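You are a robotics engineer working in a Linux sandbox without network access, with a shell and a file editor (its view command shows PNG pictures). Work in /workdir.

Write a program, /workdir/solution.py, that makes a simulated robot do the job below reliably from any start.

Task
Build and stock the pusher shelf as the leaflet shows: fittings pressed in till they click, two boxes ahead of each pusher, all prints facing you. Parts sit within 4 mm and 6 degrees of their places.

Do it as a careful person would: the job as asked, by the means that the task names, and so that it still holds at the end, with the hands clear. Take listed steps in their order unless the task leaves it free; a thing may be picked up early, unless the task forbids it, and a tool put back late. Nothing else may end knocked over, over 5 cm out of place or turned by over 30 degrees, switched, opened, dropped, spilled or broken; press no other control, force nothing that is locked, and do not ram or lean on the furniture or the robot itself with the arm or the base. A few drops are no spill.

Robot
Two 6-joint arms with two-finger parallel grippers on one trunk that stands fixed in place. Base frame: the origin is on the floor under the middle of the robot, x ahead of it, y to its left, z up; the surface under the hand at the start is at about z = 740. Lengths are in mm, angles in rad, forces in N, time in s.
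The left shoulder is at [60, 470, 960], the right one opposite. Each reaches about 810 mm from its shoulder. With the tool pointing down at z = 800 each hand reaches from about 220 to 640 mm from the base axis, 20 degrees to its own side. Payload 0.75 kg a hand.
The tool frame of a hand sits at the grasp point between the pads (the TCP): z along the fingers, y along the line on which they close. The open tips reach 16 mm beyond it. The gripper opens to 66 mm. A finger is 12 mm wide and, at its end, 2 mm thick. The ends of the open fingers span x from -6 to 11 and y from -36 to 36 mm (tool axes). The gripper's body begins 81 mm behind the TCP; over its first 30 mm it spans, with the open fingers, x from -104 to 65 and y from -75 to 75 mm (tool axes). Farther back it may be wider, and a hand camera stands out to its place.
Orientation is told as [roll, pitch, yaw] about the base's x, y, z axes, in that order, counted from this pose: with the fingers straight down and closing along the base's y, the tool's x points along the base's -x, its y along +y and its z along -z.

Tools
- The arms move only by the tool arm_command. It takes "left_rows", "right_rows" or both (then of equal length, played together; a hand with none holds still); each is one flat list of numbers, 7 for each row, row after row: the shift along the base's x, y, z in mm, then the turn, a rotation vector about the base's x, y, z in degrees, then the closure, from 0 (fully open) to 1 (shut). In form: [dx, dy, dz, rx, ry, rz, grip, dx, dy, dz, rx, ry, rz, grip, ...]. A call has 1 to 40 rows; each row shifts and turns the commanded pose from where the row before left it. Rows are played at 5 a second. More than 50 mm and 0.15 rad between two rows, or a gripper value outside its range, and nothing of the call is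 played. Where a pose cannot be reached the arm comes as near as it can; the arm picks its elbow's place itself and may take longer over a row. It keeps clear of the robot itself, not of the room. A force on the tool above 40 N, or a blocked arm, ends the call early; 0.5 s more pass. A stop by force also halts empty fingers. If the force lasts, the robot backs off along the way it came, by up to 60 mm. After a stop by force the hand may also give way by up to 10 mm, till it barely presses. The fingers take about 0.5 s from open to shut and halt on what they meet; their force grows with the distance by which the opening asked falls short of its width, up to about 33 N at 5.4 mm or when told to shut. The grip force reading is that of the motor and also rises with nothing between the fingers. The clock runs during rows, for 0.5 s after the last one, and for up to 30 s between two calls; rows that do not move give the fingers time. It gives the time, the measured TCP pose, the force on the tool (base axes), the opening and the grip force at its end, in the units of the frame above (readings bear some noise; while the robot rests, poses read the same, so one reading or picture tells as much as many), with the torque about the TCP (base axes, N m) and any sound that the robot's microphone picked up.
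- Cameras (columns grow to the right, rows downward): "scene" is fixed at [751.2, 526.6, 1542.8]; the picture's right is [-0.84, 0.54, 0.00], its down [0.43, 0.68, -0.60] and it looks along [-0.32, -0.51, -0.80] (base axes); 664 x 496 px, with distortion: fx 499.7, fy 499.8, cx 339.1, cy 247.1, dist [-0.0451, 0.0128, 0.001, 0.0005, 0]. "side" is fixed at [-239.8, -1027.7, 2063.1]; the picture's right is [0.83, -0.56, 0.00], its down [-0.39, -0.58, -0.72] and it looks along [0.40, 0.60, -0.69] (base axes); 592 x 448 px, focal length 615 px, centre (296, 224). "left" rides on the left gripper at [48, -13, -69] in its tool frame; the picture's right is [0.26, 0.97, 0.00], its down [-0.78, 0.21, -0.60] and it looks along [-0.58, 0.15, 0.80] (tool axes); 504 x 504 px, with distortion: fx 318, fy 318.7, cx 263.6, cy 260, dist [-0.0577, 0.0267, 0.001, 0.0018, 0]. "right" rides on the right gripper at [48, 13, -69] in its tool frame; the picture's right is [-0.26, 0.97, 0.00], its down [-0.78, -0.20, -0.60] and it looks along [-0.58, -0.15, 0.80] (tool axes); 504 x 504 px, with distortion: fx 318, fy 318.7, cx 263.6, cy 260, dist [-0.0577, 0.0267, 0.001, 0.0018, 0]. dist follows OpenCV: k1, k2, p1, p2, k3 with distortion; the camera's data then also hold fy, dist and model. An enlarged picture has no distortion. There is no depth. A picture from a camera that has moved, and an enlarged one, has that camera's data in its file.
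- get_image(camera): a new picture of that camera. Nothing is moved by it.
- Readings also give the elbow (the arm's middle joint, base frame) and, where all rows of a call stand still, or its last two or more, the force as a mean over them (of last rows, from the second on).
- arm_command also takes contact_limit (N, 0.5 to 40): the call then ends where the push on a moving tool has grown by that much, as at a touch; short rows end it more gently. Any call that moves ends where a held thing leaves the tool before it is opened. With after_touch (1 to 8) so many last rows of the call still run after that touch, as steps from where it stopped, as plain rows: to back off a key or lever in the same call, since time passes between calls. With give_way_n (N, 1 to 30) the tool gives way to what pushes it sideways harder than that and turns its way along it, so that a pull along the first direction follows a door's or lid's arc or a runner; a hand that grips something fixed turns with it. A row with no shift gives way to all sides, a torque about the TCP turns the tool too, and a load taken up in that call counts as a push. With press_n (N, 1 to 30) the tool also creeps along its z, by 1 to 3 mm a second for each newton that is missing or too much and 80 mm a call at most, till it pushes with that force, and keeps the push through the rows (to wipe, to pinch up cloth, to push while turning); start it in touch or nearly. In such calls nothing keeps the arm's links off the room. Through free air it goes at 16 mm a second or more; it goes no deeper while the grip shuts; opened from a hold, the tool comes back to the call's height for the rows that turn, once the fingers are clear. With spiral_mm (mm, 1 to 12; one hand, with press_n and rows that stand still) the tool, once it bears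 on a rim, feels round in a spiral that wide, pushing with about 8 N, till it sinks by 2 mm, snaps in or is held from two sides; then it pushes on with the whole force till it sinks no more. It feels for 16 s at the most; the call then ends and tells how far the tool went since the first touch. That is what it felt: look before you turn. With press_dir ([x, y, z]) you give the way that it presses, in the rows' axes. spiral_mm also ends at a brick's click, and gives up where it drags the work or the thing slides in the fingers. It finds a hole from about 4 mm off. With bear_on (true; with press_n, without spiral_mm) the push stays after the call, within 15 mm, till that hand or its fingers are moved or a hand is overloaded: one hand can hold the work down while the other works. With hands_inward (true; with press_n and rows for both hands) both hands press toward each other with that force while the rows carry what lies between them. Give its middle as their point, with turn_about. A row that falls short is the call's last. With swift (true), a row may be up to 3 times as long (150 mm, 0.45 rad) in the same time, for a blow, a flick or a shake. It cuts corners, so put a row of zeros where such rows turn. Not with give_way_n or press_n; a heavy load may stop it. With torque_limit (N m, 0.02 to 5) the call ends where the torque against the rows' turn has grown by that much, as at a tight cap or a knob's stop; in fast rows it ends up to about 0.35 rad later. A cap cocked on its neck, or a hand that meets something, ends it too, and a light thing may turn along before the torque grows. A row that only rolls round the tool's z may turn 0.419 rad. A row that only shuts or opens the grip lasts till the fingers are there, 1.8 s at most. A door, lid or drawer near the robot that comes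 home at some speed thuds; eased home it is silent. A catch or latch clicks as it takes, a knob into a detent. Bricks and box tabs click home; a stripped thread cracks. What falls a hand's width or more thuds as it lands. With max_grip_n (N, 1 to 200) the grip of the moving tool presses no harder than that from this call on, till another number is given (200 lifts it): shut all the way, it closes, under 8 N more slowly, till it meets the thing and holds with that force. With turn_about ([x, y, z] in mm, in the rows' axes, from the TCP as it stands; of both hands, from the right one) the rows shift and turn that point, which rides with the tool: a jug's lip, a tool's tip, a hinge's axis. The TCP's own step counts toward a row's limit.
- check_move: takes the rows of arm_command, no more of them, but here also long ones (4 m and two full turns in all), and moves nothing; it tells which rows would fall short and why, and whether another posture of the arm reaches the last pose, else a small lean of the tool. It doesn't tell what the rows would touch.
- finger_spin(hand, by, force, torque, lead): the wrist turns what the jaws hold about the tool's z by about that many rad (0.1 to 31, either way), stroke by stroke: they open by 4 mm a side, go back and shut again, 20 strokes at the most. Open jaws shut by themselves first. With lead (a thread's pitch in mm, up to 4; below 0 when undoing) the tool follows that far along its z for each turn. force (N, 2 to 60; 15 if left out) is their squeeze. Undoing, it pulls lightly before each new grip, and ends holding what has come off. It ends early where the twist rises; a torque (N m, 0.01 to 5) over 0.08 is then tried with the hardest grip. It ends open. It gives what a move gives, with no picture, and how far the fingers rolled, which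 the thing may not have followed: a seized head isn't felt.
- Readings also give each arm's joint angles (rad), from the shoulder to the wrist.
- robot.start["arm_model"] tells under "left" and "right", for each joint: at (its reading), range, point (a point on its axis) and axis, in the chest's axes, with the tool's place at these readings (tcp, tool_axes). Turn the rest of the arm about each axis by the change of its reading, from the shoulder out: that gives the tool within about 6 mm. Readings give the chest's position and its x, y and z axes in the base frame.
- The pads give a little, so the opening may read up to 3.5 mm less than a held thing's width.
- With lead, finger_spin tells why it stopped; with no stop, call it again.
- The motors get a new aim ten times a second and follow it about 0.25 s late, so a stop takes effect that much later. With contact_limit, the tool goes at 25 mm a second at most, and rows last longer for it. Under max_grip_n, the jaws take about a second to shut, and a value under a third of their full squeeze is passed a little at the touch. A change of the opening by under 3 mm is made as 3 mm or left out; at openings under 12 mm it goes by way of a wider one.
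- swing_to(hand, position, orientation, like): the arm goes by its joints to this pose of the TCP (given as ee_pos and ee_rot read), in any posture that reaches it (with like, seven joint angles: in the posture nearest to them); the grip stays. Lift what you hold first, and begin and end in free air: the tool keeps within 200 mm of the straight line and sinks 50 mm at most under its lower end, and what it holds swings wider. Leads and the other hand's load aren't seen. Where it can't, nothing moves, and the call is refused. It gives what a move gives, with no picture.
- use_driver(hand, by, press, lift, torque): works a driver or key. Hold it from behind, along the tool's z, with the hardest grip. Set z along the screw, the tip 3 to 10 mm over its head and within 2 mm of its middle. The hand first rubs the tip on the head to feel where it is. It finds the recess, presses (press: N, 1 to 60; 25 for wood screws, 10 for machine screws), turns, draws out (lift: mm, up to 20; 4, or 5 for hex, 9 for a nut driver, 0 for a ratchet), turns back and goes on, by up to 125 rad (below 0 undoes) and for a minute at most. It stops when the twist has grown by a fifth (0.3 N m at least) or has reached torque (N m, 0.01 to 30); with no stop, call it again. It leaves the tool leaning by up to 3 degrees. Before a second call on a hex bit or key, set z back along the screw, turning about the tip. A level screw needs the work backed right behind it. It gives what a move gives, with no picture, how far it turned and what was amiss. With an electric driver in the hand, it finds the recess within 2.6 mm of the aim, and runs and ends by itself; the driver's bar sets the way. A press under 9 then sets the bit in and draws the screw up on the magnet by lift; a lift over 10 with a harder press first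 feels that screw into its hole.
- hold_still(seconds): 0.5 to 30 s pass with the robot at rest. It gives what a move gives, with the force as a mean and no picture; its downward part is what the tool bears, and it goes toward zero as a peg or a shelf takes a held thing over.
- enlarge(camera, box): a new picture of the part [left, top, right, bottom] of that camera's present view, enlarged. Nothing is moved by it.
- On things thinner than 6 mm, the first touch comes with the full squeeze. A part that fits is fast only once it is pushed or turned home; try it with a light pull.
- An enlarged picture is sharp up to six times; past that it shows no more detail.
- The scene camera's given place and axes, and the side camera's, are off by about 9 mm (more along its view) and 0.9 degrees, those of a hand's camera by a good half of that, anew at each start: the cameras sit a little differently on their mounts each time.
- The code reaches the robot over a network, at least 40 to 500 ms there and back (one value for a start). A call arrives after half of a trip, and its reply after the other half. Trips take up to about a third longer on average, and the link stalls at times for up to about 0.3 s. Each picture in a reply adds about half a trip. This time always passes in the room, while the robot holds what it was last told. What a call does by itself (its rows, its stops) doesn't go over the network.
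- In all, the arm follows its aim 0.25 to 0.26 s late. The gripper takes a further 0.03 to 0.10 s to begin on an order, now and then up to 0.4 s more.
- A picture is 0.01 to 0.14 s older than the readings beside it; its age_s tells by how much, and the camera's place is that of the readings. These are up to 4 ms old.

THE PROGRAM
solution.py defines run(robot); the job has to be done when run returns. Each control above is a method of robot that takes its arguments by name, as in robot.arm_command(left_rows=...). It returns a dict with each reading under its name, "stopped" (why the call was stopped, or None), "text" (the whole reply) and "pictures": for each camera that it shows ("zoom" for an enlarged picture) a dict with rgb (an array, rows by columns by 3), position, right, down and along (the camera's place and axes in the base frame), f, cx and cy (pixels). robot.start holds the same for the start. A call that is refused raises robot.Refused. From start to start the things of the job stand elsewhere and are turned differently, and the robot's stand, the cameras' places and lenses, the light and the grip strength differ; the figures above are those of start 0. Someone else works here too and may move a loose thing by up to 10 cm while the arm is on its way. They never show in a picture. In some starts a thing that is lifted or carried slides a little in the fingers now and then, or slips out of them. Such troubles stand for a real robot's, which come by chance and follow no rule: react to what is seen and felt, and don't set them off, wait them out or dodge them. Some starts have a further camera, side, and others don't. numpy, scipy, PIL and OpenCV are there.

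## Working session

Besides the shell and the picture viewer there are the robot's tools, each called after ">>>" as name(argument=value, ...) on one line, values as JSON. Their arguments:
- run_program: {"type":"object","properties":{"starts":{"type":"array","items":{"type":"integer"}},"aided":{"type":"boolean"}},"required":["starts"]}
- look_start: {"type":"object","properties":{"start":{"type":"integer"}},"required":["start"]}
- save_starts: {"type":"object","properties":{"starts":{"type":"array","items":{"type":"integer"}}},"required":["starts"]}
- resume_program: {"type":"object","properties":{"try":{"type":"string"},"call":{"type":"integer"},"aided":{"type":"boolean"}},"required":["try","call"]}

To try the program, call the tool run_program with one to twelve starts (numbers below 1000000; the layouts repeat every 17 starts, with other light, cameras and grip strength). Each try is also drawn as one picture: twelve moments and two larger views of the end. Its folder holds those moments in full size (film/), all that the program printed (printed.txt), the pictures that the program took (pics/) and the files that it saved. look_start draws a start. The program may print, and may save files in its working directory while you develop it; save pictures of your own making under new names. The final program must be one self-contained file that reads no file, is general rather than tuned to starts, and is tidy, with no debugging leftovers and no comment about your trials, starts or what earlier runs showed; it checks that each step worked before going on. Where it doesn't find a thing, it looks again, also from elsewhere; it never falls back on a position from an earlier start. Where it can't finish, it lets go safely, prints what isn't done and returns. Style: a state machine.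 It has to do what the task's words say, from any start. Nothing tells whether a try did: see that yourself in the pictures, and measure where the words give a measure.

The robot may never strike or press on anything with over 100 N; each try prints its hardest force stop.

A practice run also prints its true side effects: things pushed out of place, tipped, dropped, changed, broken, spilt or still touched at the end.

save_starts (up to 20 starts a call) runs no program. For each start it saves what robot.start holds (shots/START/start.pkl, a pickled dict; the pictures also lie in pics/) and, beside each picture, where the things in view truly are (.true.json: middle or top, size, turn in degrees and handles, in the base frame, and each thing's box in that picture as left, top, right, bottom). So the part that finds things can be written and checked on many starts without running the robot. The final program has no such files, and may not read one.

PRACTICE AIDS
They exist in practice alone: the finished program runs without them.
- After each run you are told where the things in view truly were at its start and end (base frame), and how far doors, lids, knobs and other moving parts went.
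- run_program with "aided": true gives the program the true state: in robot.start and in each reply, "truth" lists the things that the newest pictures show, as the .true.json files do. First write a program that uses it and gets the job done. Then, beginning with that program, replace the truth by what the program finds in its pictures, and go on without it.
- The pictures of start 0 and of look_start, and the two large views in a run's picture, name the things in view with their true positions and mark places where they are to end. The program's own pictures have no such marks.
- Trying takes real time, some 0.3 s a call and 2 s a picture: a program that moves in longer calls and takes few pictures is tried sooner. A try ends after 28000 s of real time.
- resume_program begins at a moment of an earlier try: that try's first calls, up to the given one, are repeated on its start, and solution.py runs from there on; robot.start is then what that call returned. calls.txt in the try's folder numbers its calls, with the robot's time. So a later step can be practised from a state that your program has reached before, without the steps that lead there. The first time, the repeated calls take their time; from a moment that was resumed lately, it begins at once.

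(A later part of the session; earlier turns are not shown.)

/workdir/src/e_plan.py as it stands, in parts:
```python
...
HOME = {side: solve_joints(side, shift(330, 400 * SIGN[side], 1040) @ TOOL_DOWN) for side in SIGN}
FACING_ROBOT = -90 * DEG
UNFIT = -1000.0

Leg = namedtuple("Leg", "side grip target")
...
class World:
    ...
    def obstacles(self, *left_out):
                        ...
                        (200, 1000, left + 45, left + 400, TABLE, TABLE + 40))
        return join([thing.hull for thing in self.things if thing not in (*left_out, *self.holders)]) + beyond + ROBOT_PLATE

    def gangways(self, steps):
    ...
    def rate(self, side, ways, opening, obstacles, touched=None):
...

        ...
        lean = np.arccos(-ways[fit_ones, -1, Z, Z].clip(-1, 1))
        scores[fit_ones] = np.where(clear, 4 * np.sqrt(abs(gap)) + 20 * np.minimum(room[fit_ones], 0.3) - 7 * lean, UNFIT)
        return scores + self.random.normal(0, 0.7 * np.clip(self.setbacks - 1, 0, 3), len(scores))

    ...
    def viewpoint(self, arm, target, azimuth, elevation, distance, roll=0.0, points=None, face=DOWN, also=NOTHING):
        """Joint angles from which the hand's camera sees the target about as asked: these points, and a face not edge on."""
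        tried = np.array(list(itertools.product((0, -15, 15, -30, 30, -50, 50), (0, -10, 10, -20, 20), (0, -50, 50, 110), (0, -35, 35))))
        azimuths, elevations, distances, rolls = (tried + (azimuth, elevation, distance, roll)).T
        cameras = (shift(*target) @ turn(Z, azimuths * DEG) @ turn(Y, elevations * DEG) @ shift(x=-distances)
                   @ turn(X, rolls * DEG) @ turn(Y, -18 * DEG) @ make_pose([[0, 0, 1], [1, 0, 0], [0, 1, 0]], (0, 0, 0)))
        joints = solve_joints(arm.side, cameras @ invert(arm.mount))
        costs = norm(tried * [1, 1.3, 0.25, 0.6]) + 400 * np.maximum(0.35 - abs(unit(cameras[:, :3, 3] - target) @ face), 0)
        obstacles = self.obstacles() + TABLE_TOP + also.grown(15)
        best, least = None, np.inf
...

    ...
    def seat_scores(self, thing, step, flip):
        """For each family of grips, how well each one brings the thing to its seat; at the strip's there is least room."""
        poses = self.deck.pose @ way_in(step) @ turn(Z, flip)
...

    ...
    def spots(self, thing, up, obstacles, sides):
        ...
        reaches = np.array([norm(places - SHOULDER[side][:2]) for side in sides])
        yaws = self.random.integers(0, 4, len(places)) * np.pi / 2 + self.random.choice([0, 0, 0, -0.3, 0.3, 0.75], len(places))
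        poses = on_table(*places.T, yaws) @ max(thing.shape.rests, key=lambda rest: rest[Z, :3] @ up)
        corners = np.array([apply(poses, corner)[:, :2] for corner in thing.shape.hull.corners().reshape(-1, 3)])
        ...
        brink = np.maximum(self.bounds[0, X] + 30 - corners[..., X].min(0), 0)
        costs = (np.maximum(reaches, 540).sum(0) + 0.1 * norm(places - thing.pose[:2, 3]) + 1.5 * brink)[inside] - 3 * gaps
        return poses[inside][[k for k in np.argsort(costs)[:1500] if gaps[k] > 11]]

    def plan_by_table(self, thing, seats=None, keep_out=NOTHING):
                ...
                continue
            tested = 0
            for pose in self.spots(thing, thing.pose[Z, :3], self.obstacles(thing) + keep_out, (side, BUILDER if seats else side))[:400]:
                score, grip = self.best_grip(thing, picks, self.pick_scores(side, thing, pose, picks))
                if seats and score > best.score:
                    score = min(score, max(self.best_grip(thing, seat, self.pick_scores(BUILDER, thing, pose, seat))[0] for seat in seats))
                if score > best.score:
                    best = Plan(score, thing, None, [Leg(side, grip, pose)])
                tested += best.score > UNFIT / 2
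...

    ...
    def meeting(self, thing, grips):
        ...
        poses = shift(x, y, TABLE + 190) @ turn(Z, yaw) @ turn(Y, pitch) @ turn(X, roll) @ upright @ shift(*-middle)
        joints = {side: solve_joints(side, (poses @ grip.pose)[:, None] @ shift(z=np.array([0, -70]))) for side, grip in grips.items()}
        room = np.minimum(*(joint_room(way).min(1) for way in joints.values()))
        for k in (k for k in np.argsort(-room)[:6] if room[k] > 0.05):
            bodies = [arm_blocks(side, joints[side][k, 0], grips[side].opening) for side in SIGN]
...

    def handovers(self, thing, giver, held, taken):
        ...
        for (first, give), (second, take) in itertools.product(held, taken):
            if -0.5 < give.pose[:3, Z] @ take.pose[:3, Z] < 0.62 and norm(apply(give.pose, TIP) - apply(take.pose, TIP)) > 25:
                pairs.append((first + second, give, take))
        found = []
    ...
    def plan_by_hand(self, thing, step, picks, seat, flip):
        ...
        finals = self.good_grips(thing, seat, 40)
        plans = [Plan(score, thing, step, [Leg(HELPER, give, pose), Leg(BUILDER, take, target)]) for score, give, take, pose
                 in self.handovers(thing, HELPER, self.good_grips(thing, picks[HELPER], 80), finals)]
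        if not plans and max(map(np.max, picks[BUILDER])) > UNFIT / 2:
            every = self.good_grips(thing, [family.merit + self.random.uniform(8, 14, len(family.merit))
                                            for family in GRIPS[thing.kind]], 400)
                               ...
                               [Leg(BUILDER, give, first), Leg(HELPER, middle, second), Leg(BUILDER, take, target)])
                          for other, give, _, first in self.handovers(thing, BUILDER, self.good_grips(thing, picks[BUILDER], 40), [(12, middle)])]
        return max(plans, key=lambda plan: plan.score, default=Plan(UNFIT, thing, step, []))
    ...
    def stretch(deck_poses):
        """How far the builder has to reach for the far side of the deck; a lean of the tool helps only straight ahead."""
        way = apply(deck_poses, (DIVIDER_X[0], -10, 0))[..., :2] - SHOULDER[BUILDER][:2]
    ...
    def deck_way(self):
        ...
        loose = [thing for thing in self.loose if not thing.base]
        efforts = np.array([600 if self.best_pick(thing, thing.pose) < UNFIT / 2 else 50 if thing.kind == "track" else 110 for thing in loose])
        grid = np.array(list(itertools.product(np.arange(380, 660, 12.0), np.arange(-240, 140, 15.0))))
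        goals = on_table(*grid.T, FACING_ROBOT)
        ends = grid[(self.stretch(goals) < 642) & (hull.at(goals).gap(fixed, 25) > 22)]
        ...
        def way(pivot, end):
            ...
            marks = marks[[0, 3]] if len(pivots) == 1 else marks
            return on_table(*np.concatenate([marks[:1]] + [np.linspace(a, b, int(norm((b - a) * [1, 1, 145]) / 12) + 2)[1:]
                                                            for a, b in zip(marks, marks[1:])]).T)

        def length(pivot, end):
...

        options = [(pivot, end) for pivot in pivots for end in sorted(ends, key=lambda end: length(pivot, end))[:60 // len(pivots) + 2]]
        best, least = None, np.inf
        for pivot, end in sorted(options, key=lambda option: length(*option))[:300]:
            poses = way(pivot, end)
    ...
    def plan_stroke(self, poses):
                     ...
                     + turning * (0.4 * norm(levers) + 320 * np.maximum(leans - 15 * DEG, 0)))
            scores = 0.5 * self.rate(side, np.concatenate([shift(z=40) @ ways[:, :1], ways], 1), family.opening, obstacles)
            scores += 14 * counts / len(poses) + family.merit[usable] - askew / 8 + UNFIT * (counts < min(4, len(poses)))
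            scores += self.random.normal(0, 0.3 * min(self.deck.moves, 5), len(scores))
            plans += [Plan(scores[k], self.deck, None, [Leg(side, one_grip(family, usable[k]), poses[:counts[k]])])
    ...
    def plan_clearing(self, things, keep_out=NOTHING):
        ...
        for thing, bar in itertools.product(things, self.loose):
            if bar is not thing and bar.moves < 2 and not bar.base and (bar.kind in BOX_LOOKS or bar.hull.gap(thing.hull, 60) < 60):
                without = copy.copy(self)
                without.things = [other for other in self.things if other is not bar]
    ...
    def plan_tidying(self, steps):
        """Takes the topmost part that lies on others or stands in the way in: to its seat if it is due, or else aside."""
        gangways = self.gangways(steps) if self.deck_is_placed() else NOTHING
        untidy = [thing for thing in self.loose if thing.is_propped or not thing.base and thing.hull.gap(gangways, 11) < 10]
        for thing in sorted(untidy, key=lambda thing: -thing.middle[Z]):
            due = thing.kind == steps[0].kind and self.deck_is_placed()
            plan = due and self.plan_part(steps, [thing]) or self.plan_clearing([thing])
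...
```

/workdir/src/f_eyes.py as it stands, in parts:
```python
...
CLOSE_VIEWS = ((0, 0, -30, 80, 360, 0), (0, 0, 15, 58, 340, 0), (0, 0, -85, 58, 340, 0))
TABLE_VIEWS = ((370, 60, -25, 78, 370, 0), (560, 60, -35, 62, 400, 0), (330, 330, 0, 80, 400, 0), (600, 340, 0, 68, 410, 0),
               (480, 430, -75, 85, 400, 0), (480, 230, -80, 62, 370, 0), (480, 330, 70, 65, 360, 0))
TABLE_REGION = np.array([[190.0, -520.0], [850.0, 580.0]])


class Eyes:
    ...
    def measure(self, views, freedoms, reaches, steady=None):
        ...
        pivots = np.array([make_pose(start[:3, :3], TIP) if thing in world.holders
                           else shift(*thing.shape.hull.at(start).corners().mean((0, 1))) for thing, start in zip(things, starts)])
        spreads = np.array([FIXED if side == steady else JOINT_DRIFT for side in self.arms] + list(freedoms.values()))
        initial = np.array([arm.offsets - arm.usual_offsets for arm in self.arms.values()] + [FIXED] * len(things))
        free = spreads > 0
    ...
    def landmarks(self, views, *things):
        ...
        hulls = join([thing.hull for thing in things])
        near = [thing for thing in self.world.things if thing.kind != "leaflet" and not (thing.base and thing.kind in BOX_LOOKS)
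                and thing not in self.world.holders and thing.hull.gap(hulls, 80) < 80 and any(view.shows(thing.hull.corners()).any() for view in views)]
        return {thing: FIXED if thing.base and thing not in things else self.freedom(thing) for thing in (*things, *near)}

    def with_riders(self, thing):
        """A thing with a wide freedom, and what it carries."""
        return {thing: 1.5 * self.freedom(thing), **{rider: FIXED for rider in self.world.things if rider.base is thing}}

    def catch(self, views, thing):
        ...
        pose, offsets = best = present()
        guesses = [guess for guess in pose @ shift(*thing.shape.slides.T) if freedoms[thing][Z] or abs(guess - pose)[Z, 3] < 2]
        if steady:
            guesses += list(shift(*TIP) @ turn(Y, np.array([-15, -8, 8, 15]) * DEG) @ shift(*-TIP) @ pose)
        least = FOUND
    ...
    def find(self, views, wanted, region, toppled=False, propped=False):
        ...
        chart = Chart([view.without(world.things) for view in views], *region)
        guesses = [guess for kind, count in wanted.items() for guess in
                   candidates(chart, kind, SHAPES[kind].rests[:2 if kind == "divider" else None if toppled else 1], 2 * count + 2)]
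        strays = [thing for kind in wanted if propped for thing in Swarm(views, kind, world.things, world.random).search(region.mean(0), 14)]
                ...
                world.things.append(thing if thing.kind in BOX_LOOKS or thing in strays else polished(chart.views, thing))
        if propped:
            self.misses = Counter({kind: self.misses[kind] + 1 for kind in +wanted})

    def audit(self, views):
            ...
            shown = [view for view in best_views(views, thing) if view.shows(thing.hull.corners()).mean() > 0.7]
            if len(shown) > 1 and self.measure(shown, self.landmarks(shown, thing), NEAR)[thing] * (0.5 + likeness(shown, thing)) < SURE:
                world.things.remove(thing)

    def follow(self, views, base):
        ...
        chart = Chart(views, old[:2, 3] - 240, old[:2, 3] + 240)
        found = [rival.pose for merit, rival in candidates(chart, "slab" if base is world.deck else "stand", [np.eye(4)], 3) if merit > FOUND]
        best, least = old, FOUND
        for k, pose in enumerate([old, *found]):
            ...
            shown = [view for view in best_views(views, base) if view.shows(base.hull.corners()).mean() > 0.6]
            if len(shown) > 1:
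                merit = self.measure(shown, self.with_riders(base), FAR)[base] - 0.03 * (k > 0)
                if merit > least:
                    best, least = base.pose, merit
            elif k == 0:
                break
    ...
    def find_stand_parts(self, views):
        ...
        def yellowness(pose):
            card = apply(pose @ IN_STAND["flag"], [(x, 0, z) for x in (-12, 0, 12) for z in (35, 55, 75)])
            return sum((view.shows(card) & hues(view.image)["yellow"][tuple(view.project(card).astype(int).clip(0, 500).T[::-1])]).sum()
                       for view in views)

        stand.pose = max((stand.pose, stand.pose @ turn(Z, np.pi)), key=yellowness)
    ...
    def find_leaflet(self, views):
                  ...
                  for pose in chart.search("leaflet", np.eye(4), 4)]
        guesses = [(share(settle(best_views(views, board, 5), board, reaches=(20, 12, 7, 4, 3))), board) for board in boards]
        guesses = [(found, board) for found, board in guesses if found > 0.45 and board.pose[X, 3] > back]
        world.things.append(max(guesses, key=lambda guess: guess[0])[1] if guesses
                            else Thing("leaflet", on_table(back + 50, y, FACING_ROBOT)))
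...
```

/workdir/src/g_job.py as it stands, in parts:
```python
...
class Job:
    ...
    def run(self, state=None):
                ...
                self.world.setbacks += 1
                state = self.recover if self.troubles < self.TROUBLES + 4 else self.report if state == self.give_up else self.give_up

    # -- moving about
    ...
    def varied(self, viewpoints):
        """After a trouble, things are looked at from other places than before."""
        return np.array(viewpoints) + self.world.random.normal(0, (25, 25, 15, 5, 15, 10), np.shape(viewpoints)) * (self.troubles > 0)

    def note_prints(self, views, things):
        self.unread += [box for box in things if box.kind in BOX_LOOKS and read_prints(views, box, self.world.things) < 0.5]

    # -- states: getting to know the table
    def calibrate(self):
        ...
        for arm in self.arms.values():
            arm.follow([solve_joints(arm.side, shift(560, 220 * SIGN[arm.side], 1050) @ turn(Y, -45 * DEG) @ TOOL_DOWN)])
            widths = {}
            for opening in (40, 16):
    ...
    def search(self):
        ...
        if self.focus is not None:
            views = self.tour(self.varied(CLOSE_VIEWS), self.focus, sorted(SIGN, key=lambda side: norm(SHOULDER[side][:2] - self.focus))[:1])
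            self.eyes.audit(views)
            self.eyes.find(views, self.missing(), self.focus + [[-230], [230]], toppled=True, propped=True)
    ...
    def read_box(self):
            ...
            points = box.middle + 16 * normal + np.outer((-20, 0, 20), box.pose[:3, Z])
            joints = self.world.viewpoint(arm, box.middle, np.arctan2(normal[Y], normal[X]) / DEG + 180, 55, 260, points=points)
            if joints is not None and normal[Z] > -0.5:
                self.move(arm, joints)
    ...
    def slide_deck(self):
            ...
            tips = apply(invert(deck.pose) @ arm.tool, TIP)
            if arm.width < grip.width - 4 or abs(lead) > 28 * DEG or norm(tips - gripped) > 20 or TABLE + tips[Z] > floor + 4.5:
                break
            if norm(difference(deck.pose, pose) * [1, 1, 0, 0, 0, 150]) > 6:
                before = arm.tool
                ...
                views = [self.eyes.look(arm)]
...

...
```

```bash
cd /workdir && cat > tmp/tidy2.py <<'EOF'
exec(open('dev/ed.py').read())
sub('e','''        return join([thing.hull for thing in self.things if thing not in (*left_out, *self.holders)]) + beyond + ROBOT_PLATE
''','''        hulls = [thing.hull for thing in self.things if thing not in (*left_out, *self.holders)]
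        return join(hulls) + beyond + ROBOT_PLATE
''')
sub('e','''        scores[fit_ones] = np.where(clear, 4 * np.sqrt(abs(gap)) + 20 * np.minimum(room[fit_ones], 0.3) - 7 * lean, UNFIT)
''','''        merit = 4 * np.sqrt(abs(gap)) + 20 * np.minimum(room[fit_ones], 0.3) - 7 * lean
        scores[fit_ones] = np.where(clear, merit, UNFIT)
''')
sub('e','''        """Joint angles from which the hand's camera sees the target about as asked: these points, and a face not edge on."""
        tried = np.array(list(itertools.product((0, -15, 15, -30, 30, -50, 50), (0, -10, 10, -20, 20), (0, -50, 50, 110), (0, -35, 35))))
''','''        """Joint angles for a view of the target about as asked, with these points shown and a face not edge on."""
        tried = np.array(list(itertools.product(
            (0, -15, 15, -30, 30, -50, 50), (0, -10, 10, -20, 20), (0, -50, 50, 110), (0, -35, 35))))
''')
sub('e','''                   @ turn(X, rolls * DEG) @ turn(Y, -18 * DEG) @ make_pose([[0, 0, 1], [1, 0, 0], [0, 1, 0]], (0, 0, 0)))
''','''                   @ turn(X, rolls * DEG) @ turn(Y, -18 * DEG) @ LOOKING_ALONG_X)
''')
sub('e','''FACING_ROBOT = -90 * DEG
''','''FACING_ROBOT = -90 * DEG
LOOKING_ALONG_X = make_pose([[0, 0, 1], [1, 0, 0], [0, 1, 0]], (0, 0, 0))
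''')
sub('e','''        costs = norm(tried * [1, 1.3, 0.25, 0.6]) + 400 * np.maximum(0.35 - abs(unit(cameras[:, :3, 3] - target) @ face), 0)
''','''        edge_on = np.maximum(0.35 - abs(unit(cameras[:, :3, 3] - target) @ face), 0)
        costs = norm(tried * [1, 1.3, 0.25, 0.6]) + 400 * edge_on
''')
sub('e','''"""For each family of grips, how well each one brings the thing to its seat; at the strip's there is least room."""''',
 '''"""For each family of grips, how well each one brings the thing to its seat; the strip's has least room."""''')
sub('e','''        yaws = self.random.integers(0, 4, len(places)) * np.pi / 2 + self.random.choice([0, 0, 0, -0.3, 0.3, 0.75], len(places))
''','''        quarters = self.random.integers(0, 4, len(places))
        yaws = quarters * np.pi / 2 + self.random.choice([0, 0, 0, -0.3, 0.3, 0.75], len(places))
''')
sub('e','''        costs = (np.maximum(reaches, 540).sum(0) + 0.1 * norm(places - thing.pose[:2, 3]) + 1.5 * brink)[inside] - 3 * gaps
''','''        efforts = np.maximum(reaches, 540).sum(0) + 0.1 * norm(places - thing.pose[:2, 3])
        costs = (efforts + 1.5 * brink)[inside] - 3 * gaps
''')
sub('e','''            tested = 0
            for pose in self.spots(thing, thing.pose[Z, :3], self.obstacles(thing) + keep_out, (side, BUILDER if seats else side))[:400]:
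''','''            tested, takers = 0, (side, BUILDER if seats else side)
            for pose in self.spots(thing, thing.pose[Z, :3], self.obstacles(thing) + keep_out, takers)[:400]:
''')
sub('e','''                    score = min(score, max(self.best_grip(thing, seat, self.pick_scores(BUILDER, thing, pose, seat))[0] for seat in seats))
''','''                    score = min(score, max(self.best_grip(thing, seat, self.pick_scores(BUILDER, thing, pose, seat))[0]
                                           for seat in seats))
''')
sub('e','''        joints = {side: solve_joints(side, (poses @ grip.pose)[:, None] @ shift(z=np.array([0, -70]))) for side, grip in grips.items()}
''','''        joints = {side: solve_joints(side, (poses @ grip.pose)[:, None] @ shift(z=np.array([0, -70])))
                  for side, grip in grips.items()}
''')
sub('e','''            if -0.5 < give.pose[:3, Z] @ take.pose[:3, Z] < 0.62 and norm(apply(give.pose, TIP) - apply(take.pose, TIP)) > 25:
''','''            if (-0.5 < give.pose[:3, Z] @ take.pose[:3, Z] < 0.62
                    and norm(apply(give.pose, TIP) - apply(take.pose, TIP)) > 25):
''')
sub('e','''        plans = [Plan(score, thing, step, [Leg(HELPER, give, pose), Leg(BUILDER, take, target)]) for score, give, take, pose
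                 in self.handovers(thing, HELPER, self.good_grips(thing, picks[HELPER], 80), finals)]
''','''        firsts = self.good_grips(thing, picks[HELPER], 80)
        plans = [Plan(score, thing, step, [Leg(HELPER, give, pose), Leg(BUILDER, take, target)])
                 for score, give, take, pose in self.handovers(thing, HELPER, firsts, finals)]
''')
sub('e','''            every = self.good_grips(thing, [family.merit + self''','''            firsts = self.good_grips(thing, picks[BUILDER], 40)
            every = self.good_grips(thing, [family.merit + self''')
sub('e','''self.handovers(thing, BUILDER, self.good_grips(thing, picks[BUILDER], 40), [(12, middle)])]''','''self.handovers(thing, BUILDER, firsts, [(12, middle)])]''')
sub('e','''"""How far the builder has to reach for the far side of the deck; a lean of the tool helps only straight ahead."""''',
 '''"""How far the builder has to reach for the deck's far side; a lean of the tool helps only straight ahead."""''')
sub('e','''        efforts = np.array([600 if self.best_pick(thing, thing.pose) < UNFIT / 2 else 50 if thing.kind == "track" else 110 for thing in loose])
''','''        efforts = np.array([600 if self.best_pick(thing, thing.pose) < UNFIT / 2
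                            else 50 if thing.kind == "track" else 110 for thing in loose])
''')
sub('e','''            return on_table(*np.concatenate([marks[:1]] + [np.linspace(a, b, int(norm((b - a) * [1, 1, 145]) / 12) + 2)[1:]
                                                            for a, b in zip(marks, marks[1:])]).T)
''','''            legs = [np.linspace(a, b, int(norm((b - a) * [1, 1, 145]) / 12) + 2)[1:] for a, b in zip(marks, marks[1:])]
            return on_table(*np.concatenate([marks[:1]] + legs).T)
''')
sub('e','''        options = [(pivot, end) for pivot in pivots for end in sorted(ends, key=lambda end: length(pivot, end))[:60 // len(pivots) + 2]]
''','''        options = [(pivot, end) for pivot in pivots
                   for end in sorted(ends, key=lambda end: length(pivot, end))[:60 // len(pivots) + 2]]
''')
sub('e','''            scores = 0.5 * self.rate(side, np.concatenate([shift(z=40) @ ways[:, :1], ways], 1), family.opening, obstacles)
            scores += 14 * counts / len(poses) + family.merit[usable] - askew / 8 + UNFIT * (counts < min(4, len(poses)))
''','''            from_above = np.concatenate([shift(z=40) @ ways[:, :1], ways], 1)
            too_short = counts < min(4, len(poses))
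            scores = 0.5 * self.rate(side, from_above, family.opening, obstacles)
            scores += 14 * counts / len(poses) + family.merit[usable] - askew / 8 + UNFIT * too_short
''')
sub('e','''            if bar is not thing and bar.moves < 2 and not bar.base and (bar.kind in BOX_LOOKS or bar.hull.gap(thing.hull, 60) < 60):
''','''            movable = bar is not thing and bar.moves < 2 and not bar.base
            if movable and (bar.kind in BOX_LOOKS or bar.hull.gap(thing.hull, 60) < 60):
''')
sub('e','''"""Takes the topmost part that lies on others or stands in the way in: to its seat if it is due, or else aside."""''',
 '''"""Takes the topmost part that lies on others or blocks a way in: to its seat if it is due, or else aside."""''')
sub('e','''        untidy = [thing for thing in self.loose if thing.is_propped or not thing.base and thing.hull.gap(gangways, 11) < 10]
''','''        untidy = [thing for thing in self.loose
                  if thing.is_propped or not thing.base and thing.hull.gap(gangways, 11) < 10]
''')
# ---- f
sub('f','''TABLE_VIEWS = ((370, 60, -25, 78, 370, 0), (560, 60, -35, 62, 400, 0), (330, 330, 0, 80, 400, 0), (600, 340, 0, 68, 410, 0),
               (480, 430, -75, 85, 400, 0), (480, 230, -80, 62, 370, 0), (480, 330, 70, 65, 360, 0))
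''','''TABLE_VIEWS = ((370, 60, -25, 78, 370, 0), (560, 60, -35, 62, 400, 0), (330, 330, 0, 80, 400, 0),
               (600, 340, 0, 68, 410, 0), (480, 430, -75, 85, 400, 0), (480, 230, -80, 62, 370, 0),
               (480, 330, 70, 65, 360, 0))
''')
sub('f','''                           else shift(*thing.shape.hull.at(start).corners().mean((0, 1))) for thing, start in zip(things, starts)])
''','''                           else shift(*thing.shape.hull.at(start).corners().mean((0, 1)))
                           for thing, start in zip(things, starts)])
''')
sub('f','''        near = [thing for thing in self.world.things if thing.kind != "leaflet" and not (thing.base and thing.kind in BOX_LOOKS)
                and thing not in self.world.holders and thing.hull.gap(hulls, 80) < 80 and any(view.shows(thing.hull.corners()).any() for view in views)]
        return {thing: FIXED if thing.base and thing not in things else self.freedom(thing) for thing in (*things, *near)}
''','''        steady = [thing for thing in self.world.things if thing.kind != "leaflet"
                  and not (thing.base and thing.kind in BOX_LOOKS) and thing not in self.world.holders]
        near = [thing for thing in steady if thing.hull.gap(hulls, 80) < 80
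                and any(view.shows(thing.hull.corners()).any() for view in views)]
        return {thing: FIXED if thing.base and thing not in things else self.freedom(thing)
                for thing in (*things, *near)}
''')
sub('f','''        return {thing: 1.5 * self.freedom(thing), **{rider: FIXED for rider in self.world.things if rider.base is thing}}
''','''        riders = {rider: FIXED for rider in self.world.things if rider.base is thing}
        return {thing: 1.5 * self.freedom(thing), **riders}
''')
sub('f','''        guesses = [guess for guess in pose @ shift(*thing.shape.slides.T) if freedoms[thing][Z] or abs(guess - pose)[Z, 3] < 2]
''','''        guesses = [guess for guess in pose @ shift(*thing.shape.slides.T)
                   if freedoms[thing][Z] or abs(guess - pose)[Z, 3] < 2]
''')
sub('f','''        guesses = [guess for kind, count in wanted.items() for guess in
''','''        guesses, strays = [], []
        for kind, count in wanted.items():
            rests = SHAPES[kind].rests[:2 if kind == "divider" else None if toppled else 1]
            guesses += candidates(chart, kind, rests, 2 * count + 2)
            if propped:
                strays += Swarm(views, kind, world.things, world.random).search(region.mean(0), 14)
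        guesses += [(merit_of(views, thing, world.things), thing) for thing in strays]
        for merit, thing in sorted(guesses, key=lambda guess: 0.05 * (guess[1] in strays) - guess[0]):
            least = LEAST_MERIT.get(thing.kind, 0)
            if thing in strays:
                least = LEAST_MERIT.get(thing.kind, 0.5) * 0.9 * 0.85 ** self.misses[thing.kind]
            if merit > max(least, FOUND) and wanted[thing.kind] > 0 and world.has_room_for(thing):
                wanted[thing.kind] -= 1
                is_settled = thing.kind in BOX_LOOKS or thing in strays
                world.things.append(thing if is_settled else polished(chart.views, thing))
''',end='        if propped:\n')
sub('f','''            if len(shown) > 1 and self.measure(shown, self.landmarks(shown, thing), NEAR)[thing] * (0.5 + likeness(shown, thing)) < SURE:
                world.things.remove(thing)
''','''            if len(shown) > 1:
                found = self.measure(shown, self.landmarks(shown, thing), NEAR)[thing]
                if found * (0.5 + likeness(shown, thing)) < SURE:
                    world.things.remove(thing)
''')
sub('f','''        found = [rival.pose for merit, rival in candidates(chart, "slab" if base is world.deck else "stand", [np.eye(4)], 3) if merit > FOUND]
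''','''        rivals = candidates(chart, "slab" if base is world.deck else "stand", [np.eye(4)], 3)
        found = [rival.pose for merit, rival in rivals if merit > FOUND]
''')
sub('f','''            return sum((view.shows(card) & hues(view.image)["yellow"][tuple(view.project(card).astype(int).clip(0, 500).T[::-1])]).sum()
                       for view in views)
''','''            pixels = [view.project(card).astype(int).clip(0, 500).T for view in views]
            return sum((view.shows(card) & hues(view.image)["yellow"][rows, columns]).sum()
                       for view, (columns, rows) in zip(views, pixels))
''')
sub('f','''        guesses = [(share(settle(best_views(views, board, 5), board, reaches=(20, 12, 7, 4, 3))), board) for board in boards]
''','''        guesses = [(share(settle(best_views(views, board, 5), board, reaches=(20, 12, 7, 4, 3))), board)
                   for board in boards]
''')
# ---- g
sub('g','''                state = self.recover if self.troubles < self.TROUBLES + 4 else self.report if state == self.give_up else self.give_up
''','''                if self.troubles < self.TROUBLES + 4:
                    state = self.recover
                else:
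                    state = self.report if state == self.give_up else self.give_up
''')
sub('g','''        return np.array(viewpoints) + self.world.random.normal(0, (25, 25, 15, 5, 15, 10), np.shape(viewpoints)) * (self.troubles > 0)
''','''        changes = self.world.random.normal(0, (25, 25, 15, 5, 15, 10), np.shape(viewpoints))
        return np.array(viewpoints) + changes * (self.troubles > 0)
''')
sub('g','''        self.unread += [box for box in things if box.kind in BOX_LOOKS and read_prints(views, box, self.world.things) < 0.5]
''','''        boxes = [thing for thing in things if thing.kind in BOX_LOOKS]
        self.unread += [box for box in boxes if read_prints(views, box, self.world.things) < 0.5]
''')
sub('g','''            arm.follow([solve_joints(arm.side, shift(560, 220 * SIGN[arm.side], 1050) @ turn(Y, -45 * DEG) @ TOOL_DOWN)])
''','''            held_out = shift(560, 220 * SIGN[arm.side], 1050) @ turn(Y, -45 * DEG) @ TOOL_DOWN
            arm.follow([solve_joints(arm.side, held_out)])
''')
sub('g','''            views = self.tour(self.varied(CLOSE_VIEWS), self.focus, sorted(SIGN, key=lambda side: norm(SHOULDER[side][:2] - self.focus))[:1])
''','''            nearer = min(SIGN, key=lambda side: norm(SHOULDER[side][:2] - self.focus))
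            views = self.tour(self.varied(CLOSE_VIEWS), self.focus, [nearer])
''')
sub('g','''            joints = self.world.viewpoint(arm, box.middle, np.arctan2(normal[Y], normal[X]) / DEG + 180, 55, 260, points=points)
''','''            azimuth = np.arctan2(normal[Y], normal[X]) / DEG + 180
            joints = self.world.viewpoint(arm, box.middle, azimuth, 55, 260, points=points)
''')
sub('g','''            if arm.width < grip.width - 4 or abs(lead) > 28 * DEG or norm(tips - gripped) > 20 or TABLE + tips[Z] > floor + 4.5:
                break
''','''            has_slipped = abs(lead) > 28 * DEG or norm(tips - gripped) > 20 or TABLE + tips[Z] > floor + 4.5
            if has_slipped or arm.width < grip.width - 4:
                break
''')
sub('g','''                arm.go_straight(pose @ shift(*tips[:2], floor + 1.5) @ turn(Z, lead) @ shift(*-gripped - (0, 0, TABLE)) @ grip.pose, 10.0)
''','''                ahead = pose @ shift(*tips[:2], floor + 1.5) @ turn(Z, lead)
                arm.go_straight(ahead @ shift(*-gripped - (0, 0, TABLE)) @ grip.pose, 10.0)
''')
sub('g','''"""Puts an arm's camera where it sees, past the other arm, the foot of a thing that is about to take these poses."""''',
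 '''"""Puts an arm's camera where it sees, past the other arm, the foot of a thing that is to take these poses."""''')
sub('g','''        thing, step, target, arm, deck = self.plan.thing, self.plan.step, self.plan.legs[0].target, self.builder, self.world.deck
''','''        thing, step, target = self.plan.thing, self.plan.step, self.plan.legs[0].target
        arm, deck = self.builder, self.world.deck
''')
sub('g','''            if (heights.mean() if thing.kind == "track" else heights.max()) < ENTERED[thing.kind] and norm((seen - target)[:2, 3]) < 4.5:
''','''            height = heights.mean() if thing.kind == "track" else heights.max()
            if height < ENTERED[thing.kind] and norm((seen - target)[:2, 3]) < 4.5:
''')
sub('g','''        """Pushes the pusher back with the box, and lowers the box behind the fence; if it lands on a divider, tries beside."""
''','''        """Pushes the pusher back with the box and lowers it behind the fence; if a divider stops it, tries beside."""
''')
sub('g','''            if step and len(self.plan.legs) == 1 and norm((world.on_deck(thing) - step.seat)[:3, 3]) < 40 and self.retries < 5:
''','''            at_seat = step and len(self.plan.legs) == 1 and norm((world.on_deck(thing) - step.seat)[:3, 3]) < 40
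            if at_seat and self.retries < 5:
''')
sub('g','''            arm.send([(0, 0, -10, 0, 0, 0)] * int((thing.hull.corners()[..., Z].min() - TABLE) / 10 + 2), contact_limit=6)
''','''            height = thing.hull.corners()[..., Z].min() - TABLE
            arm.send([(0, 0, -10, 0, 0, 0)] * int(height / 10 + 2), contact_limit=6)
''')
sub('g','''        print("Not done: " + ", ".join(step.name for step in self.todo) if self.todo else "The shelf is built and stocked.")
''','''        undone = ", ".join(step.name for step in self.todo)
        print(f"Not done: {undone}" if undone else "The shelf is built and stocked.")
''')
EOF
cp -r src tmp/src_tidy1 && python3 tmp/tidy2.py; awk 'length($0)>120{print FILENAME":"FNR": "$0}' src/*.py; grep -n "def candidates" -A22 src/c_vision.py; grep -n "def search" -A30 src/c_vision.py | tail -40; cat dev/log.py; cat tmp/t8.py
```

```text
447:def candidates(chart, kind, rests, count):
448-    """Fitted guesses at where things of a kind lie, each with its merit."""
449-    things = [Thing(kind, pose) for rest in rests for pose in chart.search(kind, rest, count)]
450-    if kind not in (*BOX_LOOKS, "stand"):
451-        things += [turned_about(thing) for thing in things]
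452-    return [(merit_of(chart.views, thing), thing) for thing in things]
453-
454-
455-def polished(views, thing):
456-    """The best fit among the poses that a long thing is easily mistaken in."""
457-    rivals = [Thing(thing.kind, thing.pose @ shift(*(slide * thing.shape.length))) for slide in (0, -10, 10, -22, 22)]
458-    best = max(rivals, key=lambda rival: merit_of(views, rival))
459-    return max((best, turned_about(best)), key=lambda rival: merit_of(views, rival))
460-
461-
462-def unexplained_edges(view, things):
463-    """The edges in a view, at half its size, less those that the known things account for."""
464-    free = view.without([thing for thing in things if thing.kind == "leaflet"]).free
465-    edges = Chart.edges(cv2.pyrDown(view.image).astype(np.float32)) * cv2.erode(free, np.ones((5, 5)))[::2, ::2]
466-    scene, known = join([thing.parts for thing in things]) + TABLE_TOP, np.zeros(edges.shape + (2,), np.float32)
467-    for thing in things:
468-        for start, end in zip(*view.project(apply(thing.pose, thing.outline(view, scene)[:2])) / 2):
469-            normal = -complex(*unit(end - start)) ** 2
258-                for cell in sorted(zip(rows, columns), key=lambda cell: -best[cell])[:count]]
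259-
260-
261-def slid(pose, values):
262-    """A pose shifted along the table and turned about the upright through its origin."""
263-    return make_pose(turn(Z, values[2])[:3, :3] @ pose[:3, :3], pose[:3, 3] + [*values[:2], 0])
264-
265-
--
528:    def search(self, centre, count):
529-        """The likeliest things near a place."""
530-        random, length = self.random, self.shape.length
531-        flips = np.array([np.eye(4)] * 12 + [turn(axis, np.pi) for axis in (X, Y, Z)]
532-                         + tipped(length.argmax(), 90, -90))
533-        batches = (self.scatter(centre, 20000) for _ in range(8))
534-        poses = np.concatenate([batch[np.argsort(-self.rate(batch, 2.5))[:100]] for batch in batches])
535-        for blur in np.geomspace(2.5, 0.7, 12):
536-            parents = np.repeat(poses, self.BROOD, 0)
537-            steps = random.normal(0, (*(2 + 6 * length), *(0.03 + 0.15 * length)), (len(parents), 6))
538-            steps *= random.uniform(0, blur, (len(parents), 1))
539-            brood = self.lifted(parents @ twist(steps) @ random.choice(flips, len(parents)), -2)
540-            brood[::self.BROOD] = poses
541-            scores = self.rate(brood, blur).reshape(len(poses), -1)
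542-            heirs = brood[np.arange(0, len(brood), self.BROOD) + scores.argmax(1)]
543-            poses = self.fittest(heirs, scores.max(1), int(110 * blur ** 2))
544-        return [Thing(self.kind, pose @ invert(self.pivot)) for pose in poses[:count]]
545-
546-
547-def read_prints(views, box, around):
548-    """Turns the pose of a box so that the jar is upright on its front; tells how sure that is."""
549-    x, z = np.meshgrid(np.arange(-21, 22, 2.0), np.arange(3, 80, 2.0))
550-    prints = {-1: (abs(x) < 12) & (z > 35) & (z < 64), 1: (abs(x) < 15) & (z > 6) & (z < 34)}
551-    scene = join([thing.parts for thing in (box, *around)])
552-    poses = [box.pose @ shift(z=41) @ flip @ shift(z=-41) for flip in (np.eye(4), *(turn(k, np.pi) for k in (X, Y, Z)))]
553-    scores = 0.25 * np.array([pose[Z, Z] > 0.9 for pose in poses])
554-    for view, (k, pose), face in itertools.product(views, enumerate(poses), prints):
555-        points = apply(pose, np.dstack([x, np.full_like(x, 14.0 * face), z]))
556-        rays = (points - view.pose[:3, 3]).reshape(-1, 3)
557-        facing = -face * unit(rays.mean(0)) @ pose[:3, Y]
558-        if facing > 0.15:


import pickle as _pickle, time as _time, traceback as _tb, io as _io, base64 as _b64, sys as _sys
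np.set_printoptions(suppress=True, precision=1, linewidth=200)
class _P(_pickle.Pickler):
    def persistent_id(s, o):
        if isinstance(o, type) and globals().get(o.__name__) is o and o.__name__ not in ('Counter',): return 'c:' + o.__name__
        if isinstance(o, Link): return 'link'
        if isinstance(o, Shape): return 's:' + [k for k, v in SHAPES.items() if v is o][0]
def _dumps(job):
    f = _io.BytesIO(); _P(f).dump(dict(job.__dict__, clicks=job.link.clicks)); return f.getvalue()
def _loads(job, data):
    class U(_pickle.Unpickler):
        def persistent_load(s, i): return job.link if i == 'link' else globals()[i[2:]] if i[0] == 'c' else SHAPES[i[2:]]
    job.__dict__.update(U(_io.BytesIO(data)).load()); job.link.clicks = job.__dict__.pop('clicks')
    job.__dict__.setdefault('lost', {}); job.eyes.__dict__.setdefault('misses', Counter()); job.world.__dict__.setdefault('setbacks', 0)
class _Logger:
    def __init__(s, robot, n=0):
        s.r = robot; s.start = robot.start; s.Refused = robot.Refused; s.n = n; s.f = open('calls.pkl', 'wb'); s.t = 0
        s.put(('start', {'n': n}, robot.start))
    def put(s, item):
        name, kw, r = item; r = dict(r)
        if 'pictures' in r:
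            r['pictures'] = {k: dict(p, rgb=cv2.imencode('.png', p['rgb'])[1]) for k, p in r['pictures'].items() if name in ('start', 'get_image', 'enlarge')}
        _pickle.dump((name, kw, r), s.f); s.f.flush()
    def __getattr__(s, name):
        def f(**kw):
            r = getattr(s.r, name)(**kw); s.n += 1; s.put((name, kw, r)); s.t = r.get('time', s.t)
            if r.get('heard'): _say('      heard', r['heard'])
            return r
        return f
_LOG = [None, None]
def _say(*a, **k):
    if _LOG[0]: print(*a, **k, file=_LOG[0], flush=True)
def _wrap(cls, name, before=None, after=None):
    inner = getattr(cls, name)
    def f(s, *a, **kw):
        t = _time.process_time(); b = before and before(s, *a, **kw)
        try: r = inner(s, *a, **kw)
        except Trouble as e:
            if cls is Job: _say('  TROUBLE in', name, e)
            raise
        except Exception:
            if cls is Job: _say('  TROUBLE in', name, 'CRASH', _tb.format_exc()); print('CRASH in', name)
            raise
        if after: after(s, r, b, _time.process_time() - t, *a, **kw)
        return r
    f.__name__ = name; setattr(cls, name, f)
def _n(): return getattr(_LOG[1], 'n', 0)
def _state(name):
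    def before(job):
        p = job.plan; d = ''
        if name == 'reach': d = '%s %s score %.0f at %s legs %s' % (p.thing.kind, p.step and p.step.name, p.score, p.thing.middle, [(l.side, l.grip.width, round(float(np.arccos(-l.grip.pose[2, 2].clip(-1, 1)) / DEG))) for l in p.legs])
        if name == 'slide_deck': d = '%s grip %s %s lean %.0f ' % (p.legs[0].side, p.legs[0].grip.width, apply(p.legs[0].grip.pose, TIP), np.arccos(-p.legs[0].grip.pose[2, 2]) / DEG) + ' -> '.join('%.0f,%.0f,%.0f' % (*q[:2, 3], yaw_of(q) / DEG) for q in p.legs[0].target[[0, -1]])
        _say('[%d t=%.0f] %s %s' % (_n(), getattr(_LOG[1], 't', 0), name, d))
        if isinstance(_LOG[1], _Logger):
            with open('states.pkl', 'ab') as f: _pickle.dump((_n(), name, _dumps(job)), f)
    def after(job, r, b, t):
        if name == 'survey':
            for th in job.world.things: _say('    ', th.kind, th.middle, round(yaw_of(th.pose) / DEG), 'UNREAD' * (th in job.unread))
            _say('     offsets', [a.offsets / DEG for a in job.arms.values()], 'cpu %.0f' % t)
    _wrap(Job, name, before, after)
for _s in 'calibrate survey choose reach pick drag slide_deck hand_over set_down insert fit_in stock press_home check give_up step_done search recover read_box review inspect report park'.split():
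    if hasattr(Job, _s): _state(_s)
def _m0(e, views, fr, reaches, steady=None):
    return {t: t.pose for t in fr}
def _m1(e, r, b, t, views, fr, reaches, steady=None):
    first = next(iter(fr)); held = [a for a in e.arms.values() if a.load]
    d = difference(b[first], first.pose)
    if reaches[0] == 40 and _JOB:
        side, grip, poses = _JOB[0].plan.legs[0]; arm = e.arms[side]; deck = e.world.deck
        return _say('    %d stroke %.0f,%.0f,%.0f z%.1f lead %.0f tips %s w %.1f F %s Tz %s sh %.2f' % (_n(), *deck.pose[:2, 3], yaw_of(deck.pose) / DEG, deck.pose[2, 3] - TABLE, yaw_of(invert(deck.pose) @ arm.tool @ invert(grip.pose)) / DEG, apply(invert(deck.pose) @ arm.tool, TIP) - apply(grip.pose, TIP), arm.width, arm.reading('contact_force'), arm.reading('torque')[2], r[deck]))
    if reaches is FAR: return _say('      try %d' % (100 * r[first]), d[:3], end='')
    _say('    %d measure %s d=%s' % (_n(), ' '.join('%s%d' % (k.kind[:2], 100 * v) for k, v in r.items()), d * [1, 1, 1, 57, 57, 57]), 'drift', *[((e.arms[v.side].offsets - e.arms[v.side].usual_offsets) * 1e3).round().astype(int) for v in views],
         *['hand %s' % (difference(np.eye(4), shift(*-TIP) @ a.load.pose @ a.load.grip.pose @ shift(*TIP)) * [1, 1, 1, 57, 57, 57]) for a in held], '%.1fs' % t)
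_wrap(Eyes, 'measure', _m0, _m1)
_wrap(Job, 'sight', None, lambda j, r, b, t, th, *a, **k: _say('      sight', difference(j.plan.legs[-1].target, r) * [1, 1, 1, 57, 57, 57]))
_wrap(Arm, 'home_in', lambda s, *a, **k: _n(), lambda s, r, b, t, *a, **k: _say('    %d home_in %d moves left %s' % (_n(), _n() - b, r)))
_wrap(Arm, 'push', None, lambda s, r, b, t, *a, **k: _say('    %d push F %s tip %s' % (_n(), s.reading('contact_force'), apply(s.tool, TIP))))
_wrap(Arm, 'ease', None, lambda s, r, b, t, *a, **k: _say('    %d ease F %s tip %s' % (_n(), s.reading('contact_force'), apply(s.tool, TIP))))
_wrap(Arm, 'take_weight', None, lambda s, r, b, t, *a, **k: _say('    %d take_weight %s F %s' % (_n(), s.burden * 1e3, s.reading('contact_force'))))
_wrap(Arm, 'touch_down', None, lambda s, r, b, t, *a, **k: _say('    %d touch_down F %s tip %s' % (_n(), s.reading('contact_force'), apply(s.tool, TIP))))
_wrap(Arm, 'take', None, lambda s, r, b, t, *a, **k: _say('    %d take width %.1f tip %s' % (_n(), s.width, apply(s.tool, TIP))))
_RESUME = None
_JOB = []
_STOP = None
def _one_thread():
    import ctypes
    cv2.setNumThreads(1)
        for f in ('scipy_openblas_set_num_threads64_', 'scipy_openblas_set_num_threads'):
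            try: getattr(ctypes.CDLL(p), f)(1)
            except Exception: pass
def run(robot):
    try: _one_thread()
    except Exception as e: print(e)
    _LOG[0] = open('log.txt', 'w'); _LOG[1] = _Logger(robot, _RESUME[0] if _RESUME else 0)
    job = Job(_LOG[1]); state = None; _JOB.append(job)
    if _STOP: _STOP(job)
    if _RESUME:
        job.link.readings.update(_RESUME[4]); _LOG[1].start = _RESUME[3]; job.link.readings.update(robot.start)
        _loads(job, _RESUME[2]); state = getattr(job, _RESUME[1])
    try: job.run(state)
    except Exception: _say(_tb.format_exc()); print(_tb.format_exc()[-600:])
    import resource; _say('END', _n(), _LOG[1].t, 'cpu %.0f' % _time.process_time(), 'MB', resource.getrusage(0).ru_maxrss >> 10)
def _STOP(job):
    job.TROUBLES=12
```

```bash
cd /workdir && cat > dev/regress.py <<'EOF'
import sys
exec(open('/workdir/dev/lib.py').read())
cv2.setNumThreads(1)
class Strict(Replayer):
    worst=0
    def __getattr__(s,name):
        g=Replayer.__getattr__(s,name)
        def f(**kw):
            r=g(**kw);old=s.C[s.n-s.n0][1]
            if set(old)!=set(kw): raise StopIteration(f'keys differ at {s.n}')
            for k in kw:
                if isinstance(kw[k],str): assert kw[k]==old[k];continue
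                a,b=np.array(kw[k],float),np.array(old[k],float)
                if a.shape!=b.shape: raise StopIteration(f'shape differs at {s.n} {k}')
                s.worst=max(s.worst,abs(a-b).max())
                if s.worst>0.05: raise StopIteration(f'value differs at {s.n} {k} {s.worst}')
            return r
        return f
for run in sys.argv[1:]:
    R=Strict(run);t=time.time();job=Job(R);_LOG[1]=R
    import io,contextlib;o=io.StringIO()
    try:
        with contextlib.redirect_stdout(o): job.run()
        print(run,'ran',R.n,'of',len(R.C)-1,'worst',R.worst,o.getvalue().splitlines()[-1],'%.0fs'%(time.time()-t),flush=True)
    except (StopIteration,RuntimeError) as e: print(run,'STOP',repr(e),repr(e.__cause__),R.n,'of',len(R.C)-1,'%.0fs'%(time.time()-t),flush=True)
EOF
export OMP_NUM_THREADS=1 OPENBLAS_NUM_THREADS=1; ls runs | tail -16; tail -qn1 runs/056*/log.txt
(timeout 560 python3 dev/regress.py 056_start119 056_start127 > tmp/r1.txt 2>&1 &); timeout 560 python3 dev/regress.py 056_start125 056_start130 > tmp/r2.txt 2>&1; sleep 5; cat tmp/r1.txt tmp/r2.txt
```

```text
054_start117
054_start118
055_start107
056_start119
056_start120
056_start121
056_start122
056_start123
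056_start124
056_start125
056_start126
056_start127
056_start128
056_start129
056_start130
057_start120
END 1013 2016.0 cpu 268 MB 621
END 1023 1934.6 cpu 261 MB 608
END 950 1812.0 cpu 204 MB 733
END 943 1548.9 cpu 209 MB 656
END 946 1582.7 cpu 205 MB 602
END 980 1966.5 cpu 209 MB 488
END 996 1745.3 cpu 232 MB 703
END 943 1523.3 cpu 219 MB 861
END 1234 1945.1 cpu 250 MB 669
END 982 1622.8 cpu 225 MB 600
END 1126 2221.8 cpu 281 MB 731
END 1060 1807.8 cpu 268 MB 695
056_start119 ran 1013 of 1013 worst 0 The shelf is built and stocked. 264s
056_start125 ran 996 of 996 worst 0 The shelf is built and stocked. 236s
056_start130 ran 1060 of 1060 worst 0 The shelf is built and stocked. 299s
```

```bash
cd /workdir && sleep 20; cat tmp/r1.txt; pgrep -f regress; ./build.py final && python3 -m pyflakes solution.py 2>&1 | head; wc solution.py; head -40 solution.py; cp -r src tmp/src_058
```

```text
056_start119 ran 1013 of 1013 worst 0 The shelf is built and stocked. 264s
056_start127 ran 1234 of 1234 worst 0 The shelf is built and stocked. 276s
python3.13: No module named pyflakes
  2679  16832 142492 solution.py
"""Builds and stocks the pusher shelf.

The hand cameras are first calibrated on the fingers and the joints on the shelf deck.  All things are
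kept as sets of blocks, which serve to find them in pictures and to keep the arms clear of them.  The
right arm builds; the left arm brings what lies on its side and watches each part go in.  The steps are
the states of the class Job, at the end of the file.

Lengths are in mm and angles in rad.  A pose is a 4 x 4 matrix; most functions take stacks of them.
In a thing's own frame X runs to its right, Y to its back and Z up from its underside.
"""
import copy
import itertools
from collections import Counter, namedtuple

import cv2
import numpy as np
from scipy.ndimage import gaussian_filter1d
from scipy.optimize import least_squares
from scipy.spatial.distance import cdist
from scipy.spatial.transform import Rotation

DEG = np.pi / 180
X, Y, Z = 0, 1, 2
TABLE = 740.0


class Trouble(Exception):
    """A step did not work out as planned."""


# ---------------------------------------------------------------------------------------------- geometry

def shift(x=0.0, y=0.0, z=0.0):
    pose = np.zeros(np.broadcast(x, y, z).shape + (4, 4)) + np.eye(4)
    pose[..., X, 3], pose[..., Y, 3], pose[..., Z, 3] = x, y, z
    return pose


def turn(axis, angle):
    pose = np.zeros(np.shape(angle) + (4, 4)) + np.eye(4)
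```

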